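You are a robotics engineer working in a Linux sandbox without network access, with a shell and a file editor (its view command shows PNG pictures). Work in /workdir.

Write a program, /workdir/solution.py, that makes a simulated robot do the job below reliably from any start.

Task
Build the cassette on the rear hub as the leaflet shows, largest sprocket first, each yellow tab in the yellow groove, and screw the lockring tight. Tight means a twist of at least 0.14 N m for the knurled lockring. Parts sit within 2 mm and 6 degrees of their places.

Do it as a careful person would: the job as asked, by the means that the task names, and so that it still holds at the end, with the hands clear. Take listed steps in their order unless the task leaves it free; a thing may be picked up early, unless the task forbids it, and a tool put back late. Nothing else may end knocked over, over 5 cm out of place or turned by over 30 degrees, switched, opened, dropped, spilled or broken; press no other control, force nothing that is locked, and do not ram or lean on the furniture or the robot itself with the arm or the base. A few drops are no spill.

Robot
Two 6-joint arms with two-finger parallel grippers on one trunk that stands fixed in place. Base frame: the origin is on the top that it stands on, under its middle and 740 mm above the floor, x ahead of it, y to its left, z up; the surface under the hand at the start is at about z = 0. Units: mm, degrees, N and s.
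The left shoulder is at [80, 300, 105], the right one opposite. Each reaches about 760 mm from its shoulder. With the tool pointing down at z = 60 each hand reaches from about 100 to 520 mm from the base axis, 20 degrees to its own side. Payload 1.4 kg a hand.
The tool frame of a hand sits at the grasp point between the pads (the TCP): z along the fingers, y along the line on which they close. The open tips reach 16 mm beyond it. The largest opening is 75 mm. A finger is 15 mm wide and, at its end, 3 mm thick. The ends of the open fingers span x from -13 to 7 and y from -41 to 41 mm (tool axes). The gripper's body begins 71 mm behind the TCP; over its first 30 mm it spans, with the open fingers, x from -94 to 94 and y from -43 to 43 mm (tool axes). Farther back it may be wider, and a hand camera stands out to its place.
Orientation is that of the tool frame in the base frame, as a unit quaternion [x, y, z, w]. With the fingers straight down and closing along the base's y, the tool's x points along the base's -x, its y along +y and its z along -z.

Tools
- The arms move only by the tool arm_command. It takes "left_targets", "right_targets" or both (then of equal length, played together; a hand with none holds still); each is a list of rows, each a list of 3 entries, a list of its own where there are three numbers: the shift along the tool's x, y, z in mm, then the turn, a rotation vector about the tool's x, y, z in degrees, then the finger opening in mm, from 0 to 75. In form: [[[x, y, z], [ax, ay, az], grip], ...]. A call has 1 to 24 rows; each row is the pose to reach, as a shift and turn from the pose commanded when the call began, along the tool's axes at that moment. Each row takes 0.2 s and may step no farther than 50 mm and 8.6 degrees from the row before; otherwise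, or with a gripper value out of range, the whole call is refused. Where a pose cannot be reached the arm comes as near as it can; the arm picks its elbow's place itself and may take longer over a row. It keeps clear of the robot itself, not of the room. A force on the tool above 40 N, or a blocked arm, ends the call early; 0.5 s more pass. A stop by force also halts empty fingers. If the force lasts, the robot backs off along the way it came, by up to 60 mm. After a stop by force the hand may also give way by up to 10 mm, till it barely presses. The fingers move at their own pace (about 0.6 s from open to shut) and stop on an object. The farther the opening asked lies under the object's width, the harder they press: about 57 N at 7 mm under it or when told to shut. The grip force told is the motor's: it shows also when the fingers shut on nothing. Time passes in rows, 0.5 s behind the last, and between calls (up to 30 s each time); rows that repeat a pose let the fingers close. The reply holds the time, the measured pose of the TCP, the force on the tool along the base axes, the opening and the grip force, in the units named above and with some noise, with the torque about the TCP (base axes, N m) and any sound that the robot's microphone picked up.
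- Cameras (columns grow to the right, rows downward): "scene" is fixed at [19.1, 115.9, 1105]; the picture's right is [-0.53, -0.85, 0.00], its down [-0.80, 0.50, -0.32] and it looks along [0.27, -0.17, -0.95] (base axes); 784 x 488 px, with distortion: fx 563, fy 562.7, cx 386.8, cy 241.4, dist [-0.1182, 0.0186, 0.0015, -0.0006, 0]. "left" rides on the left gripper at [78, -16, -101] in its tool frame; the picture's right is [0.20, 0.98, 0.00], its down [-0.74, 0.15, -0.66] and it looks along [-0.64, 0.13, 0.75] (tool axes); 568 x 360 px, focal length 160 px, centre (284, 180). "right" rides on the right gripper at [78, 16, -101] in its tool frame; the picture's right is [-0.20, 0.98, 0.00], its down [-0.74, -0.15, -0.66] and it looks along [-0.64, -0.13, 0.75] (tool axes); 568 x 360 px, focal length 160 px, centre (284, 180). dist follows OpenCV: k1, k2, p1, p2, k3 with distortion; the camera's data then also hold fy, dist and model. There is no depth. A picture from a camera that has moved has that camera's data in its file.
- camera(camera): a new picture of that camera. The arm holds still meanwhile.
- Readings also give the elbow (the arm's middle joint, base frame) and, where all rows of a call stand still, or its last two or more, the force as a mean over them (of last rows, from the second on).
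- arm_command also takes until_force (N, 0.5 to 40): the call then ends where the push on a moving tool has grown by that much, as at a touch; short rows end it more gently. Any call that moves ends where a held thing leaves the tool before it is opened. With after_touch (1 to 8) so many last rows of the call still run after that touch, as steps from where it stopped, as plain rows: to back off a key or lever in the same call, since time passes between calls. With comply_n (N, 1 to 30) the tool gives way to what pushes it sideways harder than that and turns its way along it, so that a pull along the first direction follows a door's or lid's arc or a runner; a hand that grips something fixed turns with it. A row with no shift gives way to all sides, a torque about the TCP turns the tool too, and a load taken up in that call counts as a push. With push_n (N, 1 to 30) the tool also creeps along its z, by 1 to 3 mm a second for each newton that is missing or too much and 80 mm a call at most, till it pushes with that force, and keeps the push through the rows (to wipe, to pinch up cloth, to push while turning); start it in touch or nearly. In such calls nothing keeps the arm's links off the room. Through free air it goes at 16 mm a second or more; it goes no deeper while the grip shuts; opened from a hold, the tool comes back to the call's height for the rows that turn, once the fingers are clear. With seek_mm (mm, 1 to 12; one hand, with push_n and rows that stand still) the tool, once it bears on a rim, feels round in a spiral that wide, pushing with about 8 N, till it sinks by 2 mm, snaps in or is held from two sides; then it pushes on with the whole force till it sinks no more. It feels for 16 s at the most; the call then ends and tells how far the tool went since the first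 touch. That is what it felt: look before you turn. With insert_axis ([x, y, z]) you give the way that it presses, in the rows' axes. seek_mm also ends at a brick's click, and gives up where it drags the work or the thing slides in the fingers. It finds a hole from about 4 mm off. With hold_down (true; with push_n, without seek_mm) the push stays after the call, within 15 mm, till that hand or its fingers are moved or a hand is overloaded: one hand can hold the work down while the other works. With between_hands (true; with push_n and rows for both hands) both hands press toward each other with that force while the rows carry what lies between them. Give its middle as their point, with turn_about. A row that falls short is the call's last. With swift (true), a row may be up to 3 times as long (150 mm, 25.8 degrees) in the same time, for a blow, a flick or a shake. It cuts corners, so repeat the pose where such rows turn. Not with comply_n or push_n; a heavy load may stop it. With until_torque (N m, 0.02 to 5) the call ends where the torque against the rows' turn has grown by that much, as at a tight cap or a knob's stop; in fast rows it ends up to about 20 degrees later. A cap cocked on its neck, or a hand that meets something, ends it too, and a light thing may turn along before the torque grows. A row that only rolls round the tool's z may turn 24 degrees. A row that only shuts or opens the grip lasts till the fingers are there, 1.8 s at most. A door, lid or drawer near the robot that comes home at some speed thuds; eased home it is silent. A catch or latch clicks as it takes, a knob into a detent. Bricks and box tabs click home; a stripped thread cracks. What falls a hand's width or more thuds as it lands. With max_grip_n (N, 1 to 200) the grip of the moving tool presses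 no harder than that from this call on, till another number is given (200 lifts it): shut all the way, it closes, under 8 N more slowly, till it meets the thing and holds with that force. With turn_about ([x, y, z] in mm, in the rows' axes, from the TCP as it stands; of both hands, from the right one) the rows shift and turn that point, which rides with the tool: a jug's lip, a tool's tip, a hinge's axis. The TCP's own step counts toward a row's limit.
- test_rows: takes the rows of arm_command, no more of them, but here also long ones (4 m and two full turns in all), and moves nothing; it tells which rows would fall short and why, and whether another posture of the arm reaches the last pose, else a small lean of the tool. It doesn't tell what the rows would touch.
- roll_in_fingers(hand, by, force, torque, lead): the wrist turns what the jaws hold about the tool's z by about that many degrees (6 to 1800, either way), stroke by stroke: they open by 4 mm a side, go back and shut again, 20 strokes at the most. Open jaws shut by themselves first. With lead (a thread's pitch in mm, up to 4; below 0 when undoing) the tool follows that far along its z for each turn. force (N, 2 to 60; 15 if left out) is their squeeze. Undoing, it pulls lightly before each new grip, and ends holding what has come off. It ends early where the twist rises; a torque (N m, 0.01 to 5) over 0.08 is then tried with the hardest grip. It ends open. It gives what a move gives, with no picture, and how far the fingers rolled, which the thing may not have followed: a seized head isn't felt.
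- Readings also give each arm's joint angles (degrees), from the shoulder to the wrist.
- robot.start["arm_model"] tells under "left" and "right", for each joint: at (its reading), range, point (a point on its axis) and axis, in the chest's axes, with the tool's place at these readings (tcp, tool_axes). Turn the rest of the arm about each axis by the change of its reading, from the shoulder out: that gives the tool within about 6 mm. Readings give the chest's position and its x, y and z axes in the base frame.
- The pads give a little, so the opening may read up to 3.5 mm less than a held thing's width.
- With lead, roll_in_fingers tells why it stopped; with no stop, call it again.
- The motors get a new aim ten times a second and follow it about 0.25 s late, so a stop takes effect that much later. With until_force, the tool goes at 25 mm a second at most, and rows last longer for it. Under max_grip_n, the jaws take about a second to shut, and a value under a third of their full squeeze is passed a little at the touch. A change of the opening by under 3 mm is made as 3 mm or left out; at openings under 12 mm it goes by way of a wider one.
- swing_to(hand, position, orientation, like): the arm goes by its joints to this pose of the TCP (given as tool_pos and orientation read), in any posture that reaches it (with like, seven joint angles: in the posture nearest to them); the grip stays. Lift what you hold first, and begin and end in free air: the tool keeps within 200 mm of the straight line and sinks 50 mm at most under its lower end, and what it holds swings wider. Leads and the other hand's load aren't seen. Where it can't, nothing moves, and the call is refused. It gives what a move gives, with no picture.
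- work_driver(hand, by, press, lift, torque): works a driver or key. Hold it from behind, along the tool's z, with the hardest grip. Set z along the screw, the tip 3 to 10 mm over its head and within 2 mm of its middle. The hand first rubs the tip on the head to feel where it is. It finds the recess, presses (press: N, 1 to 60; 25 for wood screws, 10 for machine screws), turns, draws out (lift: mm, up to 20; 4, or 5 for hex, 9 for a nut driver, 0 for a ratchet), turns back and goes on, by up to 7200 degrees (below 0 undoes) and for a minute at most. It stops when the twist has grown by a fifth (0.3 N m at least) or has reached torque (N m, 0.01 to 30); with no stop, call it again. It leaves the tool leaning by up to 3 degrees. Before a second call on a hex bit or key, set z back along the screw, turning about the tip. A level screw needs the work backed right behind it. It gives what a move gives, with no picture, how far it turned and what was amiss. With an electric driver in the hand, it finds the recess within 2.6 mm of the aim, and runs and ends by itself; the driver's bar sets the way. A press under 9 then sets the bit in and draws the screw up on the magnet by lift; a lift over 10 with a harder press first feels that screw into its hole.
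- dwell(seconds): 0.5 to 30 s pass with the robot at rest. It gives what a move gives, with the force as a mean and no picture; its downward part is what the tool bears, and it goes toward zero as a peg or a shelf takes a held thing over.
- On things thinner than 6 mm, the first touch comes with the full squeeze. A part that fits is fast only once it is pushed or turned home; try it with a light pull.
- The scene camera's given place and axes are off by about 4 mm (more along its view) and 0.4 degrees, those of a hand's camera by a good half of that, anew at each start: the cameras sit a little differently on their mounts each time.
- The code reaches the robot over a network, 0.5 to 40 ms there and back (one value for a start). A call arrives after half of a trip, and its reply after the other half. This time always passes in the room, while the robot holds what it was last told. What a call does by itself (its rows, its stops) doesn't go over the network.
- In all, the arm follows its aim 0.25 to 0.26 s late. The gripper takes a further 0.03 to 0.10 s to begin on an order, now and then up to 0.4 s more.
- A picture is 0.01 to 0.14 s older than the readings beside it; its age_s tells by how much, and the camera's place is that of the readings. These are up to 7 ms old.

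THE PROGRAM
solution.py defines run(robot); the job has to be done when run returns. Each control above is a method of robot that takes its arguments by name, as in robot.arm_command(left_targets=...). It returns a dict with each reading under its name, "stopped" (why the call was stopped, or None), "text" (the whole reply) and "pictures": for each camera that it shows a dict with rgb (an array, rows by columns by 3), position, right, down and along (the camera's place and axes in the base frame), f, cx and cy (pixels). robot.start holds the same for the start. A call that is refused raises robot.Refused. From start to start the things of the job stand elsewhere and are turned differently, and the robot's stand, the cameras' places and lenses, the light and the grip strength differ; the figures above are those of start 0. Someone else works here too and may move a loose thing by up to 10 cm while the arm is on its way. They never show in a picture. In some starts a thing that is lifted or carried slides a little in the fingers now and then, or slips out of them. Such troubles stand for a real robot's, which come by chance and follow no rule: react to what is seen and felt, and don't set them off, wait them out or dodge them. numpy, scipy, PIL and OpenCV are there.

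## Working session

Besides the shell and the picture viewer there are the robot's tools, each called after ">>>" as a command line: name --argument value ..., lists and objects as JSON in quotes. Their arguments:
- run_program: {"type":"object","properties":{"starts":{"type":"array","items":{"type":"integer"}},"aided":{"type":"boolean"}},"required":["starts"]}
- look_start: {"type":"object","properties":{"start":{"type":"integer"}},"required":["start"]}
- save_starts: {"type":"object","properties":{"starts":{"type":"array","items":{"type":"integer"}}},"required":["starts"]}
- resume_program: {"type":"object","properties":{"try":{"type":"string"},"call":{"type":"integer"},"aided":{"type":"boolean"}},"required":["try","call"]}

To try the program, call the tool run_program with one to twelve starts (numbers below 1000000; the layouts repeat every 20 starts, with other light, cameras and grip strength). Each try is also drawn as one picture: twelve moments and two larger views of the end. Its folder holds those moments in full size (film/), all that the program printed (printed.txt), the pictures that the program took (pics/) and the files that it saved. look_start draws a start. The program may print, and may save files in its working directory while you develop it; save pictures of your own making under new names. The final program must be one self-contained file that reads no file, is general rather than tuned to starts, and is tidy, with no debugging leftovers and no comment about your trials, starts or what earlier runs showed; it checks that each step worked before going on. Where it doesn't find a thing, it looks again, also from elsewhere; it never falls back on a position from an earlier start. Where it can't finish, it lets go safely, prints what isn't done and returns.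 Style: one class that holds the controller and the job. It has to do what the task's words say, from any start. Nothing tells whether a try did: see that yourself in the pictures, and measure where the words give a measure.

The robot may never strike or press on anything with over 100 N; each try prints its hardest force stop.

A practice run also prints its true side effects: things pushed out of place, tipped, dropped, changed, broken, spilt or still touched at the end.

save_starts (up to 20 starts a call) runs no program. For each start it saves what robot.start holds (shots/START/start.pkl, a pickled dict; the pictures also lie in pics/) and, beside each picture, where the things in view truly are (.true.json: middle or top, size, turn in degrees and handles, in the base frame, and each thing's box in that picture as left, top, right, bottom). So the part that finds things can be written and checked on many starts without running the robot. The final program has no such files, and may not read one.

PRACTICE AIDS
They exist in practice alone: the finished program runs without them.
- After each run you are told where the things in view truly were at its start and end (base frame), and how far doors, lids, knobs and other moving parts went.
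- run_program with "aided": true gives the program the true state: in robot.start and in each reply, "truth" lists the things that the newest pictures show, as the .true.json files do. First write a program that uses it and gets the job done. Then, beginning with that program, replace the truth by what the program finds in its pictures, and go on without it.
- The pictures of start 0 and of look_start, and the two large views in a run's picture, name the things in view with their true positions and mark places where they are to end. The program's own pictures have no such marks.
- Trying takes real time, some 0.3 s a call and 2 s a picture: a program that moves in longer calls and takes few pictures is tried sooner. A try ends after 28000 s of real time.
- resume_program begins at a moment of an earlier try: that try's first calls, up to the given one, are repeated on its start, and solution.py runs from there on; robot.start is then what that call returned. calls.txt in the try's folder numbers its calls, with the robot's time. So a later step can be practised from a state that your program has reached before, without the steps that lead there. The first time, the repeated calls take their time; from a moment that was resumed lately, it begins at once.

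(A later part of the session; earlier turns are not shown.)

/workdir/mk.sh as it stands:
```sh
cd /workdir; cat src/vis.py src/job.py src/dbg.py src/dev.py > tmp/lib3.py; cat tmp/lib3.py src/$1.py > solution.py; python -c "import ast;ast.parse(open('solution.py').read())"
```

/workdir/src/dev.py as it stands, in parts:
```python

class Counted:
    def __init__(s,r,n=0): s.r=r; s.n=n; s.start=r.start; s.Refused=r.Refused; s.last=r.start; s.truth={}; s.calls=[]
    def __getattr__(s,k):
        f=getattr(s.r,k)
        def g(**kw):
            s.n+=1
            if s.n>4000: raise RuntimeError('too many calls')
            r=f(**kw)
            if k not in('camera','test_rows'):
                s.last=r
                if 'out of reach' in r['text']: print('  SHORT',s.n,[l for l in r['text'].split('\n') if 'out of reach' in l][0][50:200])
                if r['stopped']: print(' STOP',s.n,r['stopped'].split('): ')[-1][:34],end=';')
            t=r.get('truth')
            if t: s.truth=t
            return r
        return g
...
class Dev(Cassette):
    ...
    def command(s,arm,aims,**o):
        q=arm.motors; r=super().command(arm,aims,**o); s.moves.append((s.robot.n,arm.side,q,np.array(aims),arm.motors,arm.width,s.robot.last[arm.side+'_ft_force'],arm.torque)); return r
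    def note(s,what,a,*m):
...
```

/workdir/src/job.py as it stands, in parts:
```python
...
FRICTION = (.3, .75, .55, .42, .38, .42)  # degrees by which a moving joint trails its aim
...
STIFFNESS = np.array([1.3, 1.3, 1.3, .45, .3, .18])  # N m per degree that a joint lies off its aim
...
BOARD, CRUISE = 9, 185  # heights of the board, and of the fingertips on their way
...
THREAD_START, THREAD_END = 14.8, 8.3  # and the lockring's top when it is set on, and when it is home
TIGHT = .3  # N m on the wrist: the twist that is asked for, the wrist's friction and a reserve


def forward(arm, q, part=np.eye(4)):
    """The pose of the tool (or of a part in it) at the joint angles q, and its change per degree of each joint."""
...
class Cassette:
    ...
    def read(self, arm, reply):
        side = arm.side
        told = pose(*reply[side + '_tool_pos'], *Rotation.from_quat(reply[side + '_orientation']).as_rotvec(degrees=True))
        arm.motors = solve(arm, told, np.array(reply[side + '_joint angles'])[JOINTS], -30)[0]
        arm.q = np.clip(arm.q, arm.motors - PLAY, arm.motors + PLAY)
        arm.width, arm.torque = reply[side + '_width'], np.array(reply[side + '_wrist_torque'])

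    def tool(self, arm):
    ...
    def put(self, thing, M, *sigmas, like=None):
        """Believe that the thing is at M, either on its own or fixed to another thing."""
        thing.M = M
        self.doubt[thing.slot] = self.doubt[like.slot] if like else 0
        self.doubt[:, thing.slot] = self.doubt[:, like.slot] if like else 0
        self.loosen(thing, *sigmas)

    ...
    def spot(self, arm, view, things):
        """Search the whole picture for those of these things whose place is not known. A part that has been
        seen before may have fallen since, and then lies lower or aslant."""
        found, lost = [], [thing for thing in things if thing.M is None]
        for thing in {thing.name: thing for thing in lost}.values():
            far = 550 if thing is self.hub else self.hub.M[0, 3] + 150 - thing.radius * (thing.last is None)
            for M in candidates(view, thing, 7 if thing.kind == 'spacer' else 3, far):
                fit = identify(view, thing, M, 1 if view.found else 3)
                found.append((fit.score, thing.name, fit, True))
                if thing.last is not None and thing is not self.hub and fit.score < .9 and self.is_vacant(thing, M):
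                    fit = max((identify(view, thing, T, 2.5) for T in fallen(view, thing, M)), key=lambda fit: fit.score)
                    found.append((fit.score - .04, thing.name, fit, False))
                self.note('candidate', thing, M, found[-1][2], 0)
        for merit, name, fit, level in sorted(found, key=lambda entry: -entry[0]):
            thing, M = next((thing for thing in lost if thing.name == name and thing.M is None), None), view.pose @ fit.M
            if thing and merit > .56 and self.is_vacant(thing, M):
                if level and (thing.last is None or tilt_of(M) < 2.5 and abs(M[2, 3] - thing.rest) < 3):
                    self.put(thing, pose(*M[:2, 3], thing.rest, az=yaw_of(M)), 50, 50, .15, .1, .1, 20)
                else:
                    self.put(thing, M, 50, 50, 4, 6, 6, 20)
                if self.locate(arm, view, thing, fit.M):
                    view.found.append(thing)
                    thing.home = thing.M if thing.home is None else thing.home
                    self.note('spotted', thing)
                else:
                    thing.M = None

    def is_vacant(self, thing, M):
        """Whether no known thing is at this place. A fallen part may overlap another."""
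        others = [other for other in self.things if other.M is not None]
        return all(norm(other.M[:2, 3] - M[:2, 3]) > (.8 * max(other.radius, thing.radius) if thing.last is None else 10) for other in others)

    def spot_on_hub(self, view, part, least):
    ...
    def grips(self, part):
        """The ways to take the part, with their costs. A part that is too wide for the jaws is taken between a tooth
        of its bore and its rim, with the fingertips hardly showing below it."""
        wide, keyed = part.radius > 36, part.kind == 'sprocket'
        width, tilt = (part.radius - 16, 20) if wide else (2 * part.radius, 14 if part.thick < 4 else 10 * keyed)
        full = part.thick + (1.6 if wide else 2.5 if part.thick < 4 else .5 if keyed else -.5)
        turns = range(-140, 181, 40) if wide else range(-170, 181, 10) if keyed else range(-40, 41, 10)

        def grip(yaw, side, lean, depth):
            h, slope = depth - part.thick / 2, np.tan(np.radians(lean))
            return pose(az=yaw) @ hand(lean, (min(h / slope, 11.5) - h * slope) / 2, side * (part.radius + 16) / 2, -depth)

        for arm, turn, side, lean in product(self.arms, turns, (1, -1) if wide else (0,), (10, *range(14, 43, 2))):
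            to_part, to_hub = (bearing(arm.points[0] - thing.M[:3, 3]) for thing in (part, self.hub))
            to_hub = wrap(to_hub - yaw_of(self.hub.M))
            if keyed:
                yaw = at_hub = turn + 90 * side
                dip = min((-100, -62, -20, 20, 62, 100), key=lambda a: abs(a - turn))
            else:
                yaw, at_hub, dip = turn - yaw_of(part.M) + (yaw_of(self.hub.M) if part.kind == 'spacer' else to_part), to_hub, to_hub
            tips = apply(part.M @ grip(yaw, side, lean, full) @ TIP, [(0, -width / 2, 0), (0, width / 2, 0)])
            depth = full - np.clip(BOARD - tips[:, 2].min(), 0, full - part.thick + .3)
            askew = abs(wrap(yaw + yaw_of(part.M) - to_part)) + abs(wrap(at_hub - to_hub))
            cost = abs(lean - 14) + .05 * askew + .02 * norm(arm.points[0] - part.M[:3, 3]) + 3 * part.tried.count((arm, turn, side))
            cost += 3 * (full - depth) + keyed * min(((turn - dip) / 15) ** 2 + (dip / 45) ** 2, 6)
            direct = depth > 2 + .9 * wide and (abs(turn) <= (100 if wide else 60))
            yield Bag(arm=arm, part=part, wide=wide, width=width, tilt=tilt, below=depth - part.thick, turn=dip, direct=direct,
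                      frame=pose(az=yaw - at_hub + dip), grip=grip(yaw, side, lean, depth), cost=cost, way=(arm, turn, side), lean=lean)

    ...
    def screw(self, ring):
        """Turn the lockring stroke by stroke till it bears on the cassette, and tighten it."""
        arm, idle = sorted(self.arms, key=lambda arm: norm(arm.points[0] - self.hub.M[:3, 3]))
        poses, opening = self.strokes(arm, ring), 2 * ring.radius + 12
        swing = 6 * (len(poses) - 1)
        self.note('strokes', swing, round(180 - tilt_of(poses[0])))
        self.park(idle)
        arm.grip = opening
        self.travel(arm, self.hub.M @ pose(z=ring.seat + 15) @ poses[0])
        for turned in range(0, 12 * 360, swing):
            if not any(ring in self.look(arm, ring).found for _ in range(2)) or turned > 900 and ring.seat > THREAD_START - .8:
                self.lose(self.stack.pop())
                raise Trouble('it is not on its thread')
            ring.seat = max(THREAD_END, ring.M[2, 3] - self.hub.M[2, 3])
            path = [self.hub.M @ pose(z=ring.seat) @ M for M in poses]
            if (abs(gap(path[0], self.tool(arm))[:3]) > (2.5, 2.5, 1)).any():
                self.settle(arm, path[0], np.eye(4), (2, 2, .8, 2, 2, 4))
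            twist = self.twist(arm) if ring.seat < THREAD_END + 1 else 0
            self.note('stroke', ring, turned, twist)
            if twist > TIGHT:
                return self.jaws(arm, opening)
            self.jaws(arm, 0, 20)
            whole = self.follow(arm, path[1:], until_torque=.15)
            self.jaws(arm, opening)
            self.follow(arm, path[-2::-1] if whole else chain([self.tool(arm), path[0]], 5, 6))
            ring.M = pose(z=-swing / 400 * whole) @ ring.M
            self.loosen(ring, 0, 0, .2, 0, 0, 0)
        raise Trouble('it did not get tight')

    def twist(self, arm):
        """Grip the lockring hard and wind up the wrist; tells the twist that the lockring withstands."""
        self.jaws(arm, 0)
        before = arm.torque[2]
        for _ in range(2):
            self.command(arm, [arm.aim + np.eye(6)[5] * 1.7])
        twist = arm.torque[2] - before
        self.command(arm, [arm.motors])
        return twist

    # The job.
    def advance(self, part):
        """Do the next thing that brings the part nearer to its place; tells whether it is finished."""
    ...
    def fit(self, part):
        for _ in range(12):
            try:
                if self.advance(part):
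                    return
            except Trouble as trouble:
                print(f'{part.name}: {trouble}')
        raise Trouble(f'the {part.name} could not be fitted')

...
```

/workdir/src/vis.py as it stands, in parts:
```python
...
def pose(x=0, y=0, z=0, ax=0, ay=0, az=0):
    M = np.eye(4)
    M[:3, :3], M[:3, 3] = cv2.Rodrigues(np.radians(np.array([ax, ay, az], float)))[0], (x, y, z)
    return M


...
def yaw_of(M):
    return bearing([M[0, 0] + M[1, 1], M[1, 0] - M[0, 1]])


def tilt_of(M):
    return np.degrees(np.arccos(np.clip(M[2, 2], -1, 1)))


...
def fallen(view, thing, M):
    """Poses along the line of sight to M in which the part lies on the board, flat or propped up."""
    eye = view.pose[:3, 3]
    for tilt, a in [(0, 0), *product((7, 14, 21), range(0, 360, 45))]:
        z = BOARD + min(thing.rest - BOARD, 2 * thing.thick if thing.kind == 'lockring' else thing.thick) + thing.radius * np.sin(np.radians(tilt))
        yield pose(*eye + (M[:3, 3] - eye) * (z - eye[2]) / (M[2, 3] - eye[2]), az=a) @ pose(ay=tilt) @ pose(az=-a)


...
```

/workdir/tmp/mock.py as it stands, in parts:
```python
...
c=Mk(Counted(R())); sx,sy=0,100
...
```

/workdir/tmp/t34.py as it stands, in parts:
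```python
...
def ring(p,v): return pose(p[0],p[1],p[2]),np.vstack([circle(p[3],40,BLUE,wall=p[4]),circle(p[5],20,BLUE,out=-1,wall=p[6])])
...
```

```bash
cd /workdir; cp src/job.py old/job_053.py; cp src/vis.py old/vis_053.py; python3 - <<'E'
import re
p='src/job.py'; s=open(p).read()
def rep(a,b):
    global s
    assert s.count(a)==1,(s.count(a),a)
    s=s.replace(a,b)
rep("""TIGHT = .3  # N m on the wrist: the twist that is asked for, the wrist's friction and a reserve
""","""TIGHT = .42  # N m on the wrist's motor: the twist that is asked for, the wrist's friction and a reserve
PATIENCE = 700  # seconds for one part
""")
rep("""            twist = self.twist(arm) if ring.seat < THREAD_END + 1 else 0
""","""            twist = self.twist(arm) if ring.seat < THREAD_END + 1 and not whole else 0
""")
rep("""        swing = 6 * (len(poses) - 1)
""","""        swing, whole = 6 * (len(poses) - 1), True
""")
rep("""        before = arm.torque[2]
        for _ in range(2):
            self.command(arm, [arm.aim + np.eye(6)[5] * 1.7])
        twist = arm.torque[2] - before
        self.command(arm, [arm.motors])
        return twist
""","""        clockwise = -np.sign(forward(arm, arm.q)[1][5, 5])
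        for _ in range(6):
            aim = np.r_[arm.aim[:5], arm.motors[5] + 3.4 * clockwise]
            self.command(arm, [(arm.aim + aim) / 2, aim, aim])
            twist = (arm.aim[5] - arm.motors[5]) * clockwise * STIFFNESS[5]
            if twist > TIGHT:
                break
        self.command(arm, [arm.motors])
        return twist
""")
rep("""        arm.width, arm.torque = reply[side + '_width'], np.array(reply[side + '_wrist_torque'])
""","""        arm.width, self.clock = reply[side + '_width'], reply['clock']
""")
rep("""        for _ in range(12):
            try:
                if self.advance(part):
                    return
            except Trouble as trouble:
                print(f'{part.name}: {trouble}')
""","""        deadline = self.clock + PATIENCE
        for _ in range(12):
            try:
                if self.advance(part):
                    return
            except Trouble as trouble:
                print(f'{part.name}: {trouble}')
            if self.clock > deadline:
                break
""")
rep("""                if level and (thing.last is None or tilt_of(M) < 2.5 and abs(M[2, 3] - thing.rest) < 3):
                    self.put(thing, pose(*M[:2, 3], thing.rest, az=yaw_of(M)), 50, 50, .15, .1, .1, 20)
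""","""                z = thing.rest if level else min(thing.rest, BOARD + thing.thick, thing.thick, key=lambda z: abs(z - M[2, 3]))
                if thing.last is None or tilt_of(M) < 2.5 and abs(M[2, 3] - z) < 3:
                    self.put(thing, pose(*M[:2, 3], z, az=yaw_of(M)), 50, 50, .15, .1, .1, 20)
""")
rep("self.is_vacant(thing, M):\n                    fit = max(","self.is_vacant(view, thing, M):\n                    fit = max(")
rep("merit > .56 and self.is_vacant(thing, M):","merit > .56 and self.is_vacant(view, thing, M):")
rep('''    def is_vacant(self, thing, M):
        """Whether no known thing is at this place. A fallen part may overlap another."""
        others = [other for other in self.things if other.M is not None]
        return all(norm(other.M[:2, 3] - M[:2, 3]) > (.8 * max(other.radius, thing.radius) if thing.last is None else 10) for other in others)
''','''    def is_vacant(self, view, thing, M):
        """Whether no known thing shows at this place. A fallen part may overlap another."""
        eye = view.pose[:3, 3]
        for other in self.things:
            if other.M is not None:
                seen = eye + (M[:3, 3] - eye) * ((other.M[2, 3] - eye[2]) / (M[2, 3] - eye[2]) if other.M[2, 3] < 90 else 1)
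                room = .8 * max(other.radius, thing.radius) if thing.last is None else 10 if other in view.found else 20
                if norm(other.M[:3, 3] - seen) < room:
                    return False
        return True
''')
rep("if keyed else range(-40, 41, 10)","if keyed else range(-90, 91, 10)")
rep("""            depth = full - np.clip(BOARD - tips[:, 2].min(), 0, full - part.thick + .3)
""","""            floor = part.rest - part.thick if part.kind == 'spacer' and abs(turn) > 40 else BOARD
            depth = full - np.clip(floor - tips[:, 2].min(), 0, full - part.thick + .3)
""")
rep("direct = depth > 2 + .9 * wide and (abs(turn) <= (100 if wide else 60))","direct = depth > 2 + .9 * wide and abs(turn) <= (100 if wide else 60 if keyed else 40)")
open(p,'w').write(s)
p='src/vis.py'; s=open(p).read()
rep('''    """Poses along the line of sight to M in which the part lies on the board, flat or propped up."""
    eye = view.pose[:3, 3]
    for tilt, a in [(0, 0), *product((7, 14, 21), range(0, 360, 45))]:
        z = BOARD + min(''','''    """Poses along the line of sight to M in which the part lies on the table or on the board, flat or propped up."""
    eye = view.pose[:3, 3]
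    for floor, tilt, a in [(0, 0, 0), (BOARD, 0, 0), *product([BOARD], (7, 14, 21), range(0, 360, 45))]:
        z = floor + min(''')
open(p,'w').write(s)
p='src/dev.py'; s=open(p).read()
rep("if s.n>4000:","if s.n>CAP_CALLS:")
rep("class Counted:","CAP_CALLS=1400\nclass Counted:")
rep("arm.side+'_ft_force'],arm.torque)","arm.side+'_ft_force'],np.array(s.robot.last[arm.side+'_wrist_torque']))")
open(p,'w').write(s)
E
grep -n "is_vacant\|torque" src/job.py; cat tmp/mock.py | head -60
```

```text
349:                if thing.last is not None and thing is not self.hub and fit.score < .9 and self.is_vacant(view, thing, M):
355:            if thing and merit > .56 and self.is_vacant(view, thing, M):
368:    def is_vacant(self, view, thing, M):
745:            whole = self.follow(arm, path[1:], until_torque=.15)
import sys,time,os; sys.path.insert(0,'tmp')
from lib3 import *
class R:
    Refused=Exception
    def __init__(s): s.start=pickle.load(open('shots/0/start.pkl','rb')); s.w={'left':75,'right':75}; s.obj=0
    def test_rows(s,**k): return dict(text='')
    def arm_command(s,**k):
        side='left' if 'left_targets' in k else 'right'; a=c.arms[side=='right']; rows=k[side+'_targets']; assert 0<len(rows)<25
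        P=np.eye(4)
        for r in rows:
            Q=pose(*r[0],*r[1]); d=six(inv(P)@Q); assert norm(d[:3])<50 and norm(d[3:])<8.6,d; P=Q; assert 0<=r[2]<=75
        M=forward(a,a.aim)[0]@P; q=solve(a,M,a.aim,-30)[0]; q=np.clip(a.motors,q-FRICTION,q+FRICTION); M=forward(a,q)[0]; g=rows[-1][2]
        w=max(g,s.obj-1) if g<s.obj-5 else g
        return {'stopped':None,'text':'',side+'_tool_pos':M[:3,3],side+'_orientation':Rotation.from_matrix(M[:3,:3]).as_quat(),side+'_joint angles':np.insert(q,2,0),side+'_width':w,side+'_wrist_torque':[0,0,np.random.rand()*.4],side+'_ft_force':[0,0,0]}
class Mk(Dev):
    def look(s,arm,target=None): s.robot.n+=1; s.log.append(dict(tag='')); return Bag(found=s.things)
    def pick(s,plan): s.robot.r.obj=plan.width; Dev.pick(s,plan)
    def spot_on_hub(s,v,p,least):
        if p.kind=='spacer' and not hasattr(s,'once'): s.once=1; s.put(p,s.hub.M@pose(z=-9),0,0,0,0,0,0)
        else: s.put(p,s.hub.M@pose(z=p.seat),0,0,0,0,0,0); s.stack.append(p); print()
    def save(s,t): pass
    def hook(s,p,side): Dev.hook(s,p,side); return True
    def spot(s,arm,v,things):
        for t in things: t.M=t.home
B={28:(425,185,-82),26:(428,-448,-104),24:(435,40,-85),22:(438,-310,-73),20:(285,200,-99),18:(295,-465,-78),16:(310,85,-96),14:(320,-358,-106),12:(320,-8,-80)}
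c=Mk(Counted(R())); sx,sy=0,100
c.hub.home=pose(350+sx,-130+sy,140.8,az=180); k=0
for t in c.parts:
    if t.kind=='sprocket': x,y,a=B[int(t.name[:2])]; t.home=pose(x+sx,y+sy,t.rest,az=a-90)
    elif t.kind=='spacer': t.home=pose(226+sx,94-75*k+sy,t.rest); k+=1
    else: t.home=pose(328+sx,-266+sy,t.rest)
c.build(); print('DONE',c.robot.n)
```

```bash
cd /workdir; python3 - <<'E'
p='src/job.py'; s=open(p).read()
def rep(a,b):
    global s
    assert s.count(a)==1,(s.count(a),a)
    s=s.replace(a,b)
rep("if ring.seat < THREAD_END + 1 and not whole else 0","if ring.seat < THREAD_END + (1 if whole else 2) else 0")
rep("""            if twist > TIGHT:
                break
""","""            if not .6 * TIGHT < twist < TIGHT:
                break
""")
open(p,'w').write(s)
p='tmp/mock.py'; s=open(p).read()
rep("{'stopped':None,","{'clock':c.robot.n*1.3,'stopped':None,")
rep("q=np.clip(a.motors,q-FRICTION,q+FRICTION);","q=np.clip(a.motors,q-FRICTION,q+FRICTION); q[5]=a.motors[5] if len(rows)==3 and a.grip==0 else q[5];")
open(p,'w').write(s)
E
sh mk.sh y2; time python3 tmp/mock.py 2>&1 | tail -8 | cut -c1-300; cat tmp/o3.py | head -30
```

```text
#324 18 r14,60; g -1.0 p1.2; level -7.8 -1.3 -2.7 -0.3 7.6; hooked -7.8 -1.3 -2.7 -0.3 7.6 -0.1 p1.2;
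#356 sp r14,30; g -1.0 p1.9; hooked 1.3 -0.0 -8.1 -0.0 -0.8 -0.0 p1.9;
#382 16 l16,-20; g -1.0 p2.0; level -7.2 -3.9 -3.8 -0.9 7.9; hooked -0.3 -3.4 -9.8 -1.0 -0.6 0.4 p2.0;
#415 sp r14,-20; g -1.0 p1.8; hooked 1.9 0.0 -8.4 0.0 -0.9 -0.0 p1.8;
#445 14 r14,30; g -1.0 p2.0; level -6.3 1.4 -2.2 0.3 7.8; hooked 0.7 1.6 -8.3 0.3 -0.8 -0.2 p2.0;
#476 12 l16,-20; g -1.0 p0.4; level -7.9 -4.3 -3.8 -1.0 6.0; hooked -0.3 -3.2 -9.7 -1.1 -0.5 0.4 p0.4;
#506 lo r14,-10; g -1.0 p-0.4;
 strokes 84 14; stroke 2268 z9.1 T0.61 [];DONE 690
import sys,time; sys.path.insert(0,'tmp')
from lib3 import *
# offline: on-hub finder, fallen finder and plans on logged pictures
def state(run,start,i):
    D=loadlog(run,start); e=D['log'][i]
    class R: Refused=Exception; start=pickle.load(open('shots/0/start.pkl','rb'))
    c=Dev(Counted(R())); c.allowed=lambda p:True; c.log=[dict(tag='')]; c.robot.truth=e['truth']; c.doubt*=.01
    for t,(n,M) in zip(c.things,e['things']): t.M=M; t.home=M
    for n,z in e['stack']:
        t=next(t for t in c.parts if t.name==n and t.M is not None and t.M[2,3]>90 and t not in c.stack and abs(t.M[2,3]-c.hub.M[2,3]-z)<1.5); t.seat=z; c.stack.append(t)
    a=c.arms[e['side']=='right']; a.q=e['q']; a.offset=e['offset']; a.mount=e['mount']; v=logview(e); v.found=[1]
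    return c,a,v,D
for st,i,name in ((2,107,'18'),(13,27,'28'),(9,77,'22'),(0,144,'20'),(18,160,'16'),(2,91,'20')):
    c,a,v,D=state(50,st,i); p=next(t for t in c.parts if t.name[:2]==name); p.M=None; p.last=c.hub.M; p.seat=(c.stack[-1].seat if c.stack else SHOULDER)+p.thick
    p.home=[dict(e['things'])[p.name] for e in D['log'] if dict(e['things'])[p.name] is not None][0]
    t=time.time(); c.spot_on_hub(v,p,.4); print('\n',st,'t%.1f'%(time.time()-t),p in c.stack,p.M is not None and (six(inv(c.hub.M)@p.M),c.near(p)))
    if p.M is not None and p not in c.stack:
        t=time.time()
        try: q=c.plan(p); print('  plan',q.arm.side,q.way[1:],q.lean,q.direct,q.slack,q.below,'t%.1f'%(time.time()-t))
        except Trouble as e: print(e,time.time()-t)
for st,i,name in ((1,71,'22'),(1,75,'22'),(6,56,'24'),(6,60,'24'),(6,51,'24'),(0,118,'20')):
    c,a,v,D=state(50,st,i); p=next(t for t in c.parts if t.name[:2]==name); p.M=None; p.last=c.hub.M
    p.home=[dict(e['things'])[p.name] for e in D['log'] if dict(e['things'])[p.name] is not None][0]
    t=time.time(); c.spot(a,v,[p]); print('\n',st,'t%.1f'%(time.time()-t))
    if p.M is not None:
        t=time.time()
        try: q=c.plan(p); print('  plan',q.arm.side,q.way[1:],q.lean,q.direct,q.slack,q.below,'t%.1f'%(time.time()-t))
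        except Trouble as e: print(e,time.time()-t)
real	0m6.560s
user	0m6.634s
sys	0m0.077s
```

```bash
cd /workdir; timeout 400 python3 tmp/o3.py 2>&1 | cut -c1-220 | tail -40
```

```text
 rel 0 0.29 -1.7 TRUE [([350.0, 20.0, 141.0], -92.0, 1)] want 127.5
 other 0.77 0.6 0.0 1.6 0.9 -0.9 -1.0;
 2 t0.9 False (array([ 0.59,  0.  ,  1.6 ,  0.88, -0.87, -0.99]), [('350.0 20.0 141.0', -92.0, 1)])
  plan left (20, -1) 14 True 3.5 1.6000000000000003 t0.1
 rel 0 0.16 -3.7 TRUE [([300.0, -179.0, 141.0], -88.0, 4)] want 106.0
 other 0.68 0.4 -1.0 1.3 2.7 3.2 1.9;
 13 t1.3 False (array([ 0.38, -1.03,  1.3 ,  2.68,  3.24,  1.87]), [('300.0 -179.0 141.0', -88.0, 4)])
  plan right (-60, 1) 14 True 3.5 1.6000000000000003 t0.1
 rel 0 0.19 -1.1 TRUE [([353.0, -28.0, 141.0], -82.0, 11)] want 118.9
 other 0.63 -1.2 -1.3 1.8 8.2 -5.9 7.1;
 9 t1.0 False (array([-1.24, -1.34,  1.76,  8.17, -5.87,  7.09]), [('353.0 -28.0 141.0', -82.0, 11)])
  plan right (-60, 1) 20 True 4.0 1.6000000000000003 t0.1
 rel 0 0.19 2.0 TRUE [([354.0, -135.0, 139.0], -81.0, 26)] want 123.2
 other 0.54 -2.7 4.9 0.4 -21.9 -12.5 11.3;
 0 t1.0 False (array([ -2.66,   4.87,   0.41, -21.92, -12.49,  11.25]), [('354.0 -135.0 139.0', -81.0, 26)])
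  plan right (60, -1) 36 True 1.5 1.6000000000000003 t0.9
 rel 0 0.47 0.1 
 other 0.39 -0.6 5.9 0.1 -22.2 -4.8 -14.7;
 18 t0.8 True (array([ 0. ,  0. , -8.1, -0. , -0. ,  0. ]), [('302.0 -30.0 132.0', -89.0, 0)])
 rel 0 0.58 0.3 
 other 0.39 -0.3 -0.1 -16.7 -0.4 0.2 -0.1;
 2 t1.1 True (array([ -0. ,   0. , -16.7,  -0. ,  -0. ,  -0. ]), [('351.0 20.0 123.0', -90.0, 0)])
 spotted 0 440.3 -77.7 12.7 y247 t10 [('438.0 -79.0 17.0', -113.0, 9)];
 1 t1.4
  plan right (-20, 1) 16 False 6.5 -0.30000000000000004 t0.2
 spotted 0 443.2 -82.1 16.3 y250 t9 [('440.0 -82.0 17.0', -111.0, 9)];
 1 t2.9
  plan right (-20, 1) 14 True 6.5 1.6000000000000003 t0.1
 spotted 0 413.4 31.8 13.9 y-86 t5 [('413.0 31.0 14.0', -86.0, 5)];
 6 t2.2
  plan right (100, -1) 14 True 6.5 1.6000000000000003 t0.1
 spotted 0 418.4 34.6 16.9 y-80 t5 [('419.0 34.0 15.0', -80.0, 6)];
 6 t3.0
  plan left (20, -1) 24 True 6.5 1.6000000000000003 t0.1
 spotted 0 445.0 92.6 16.9 y-84 t0 [('445.0 91.0 17.0', -84.0, 0)];
 6 t0.8
  plan left (20, -1) 24 True 6.5 1.6000000000000003 t0.2
 spotted 0 286.7 187.4 23.1 y257 t18 [('289.0 191.0 23.0', -102.0, 18)];
 0 t1.1
  plan right (-20, 1) 14 True 6.5 1.6000000000000003 t0.1
```

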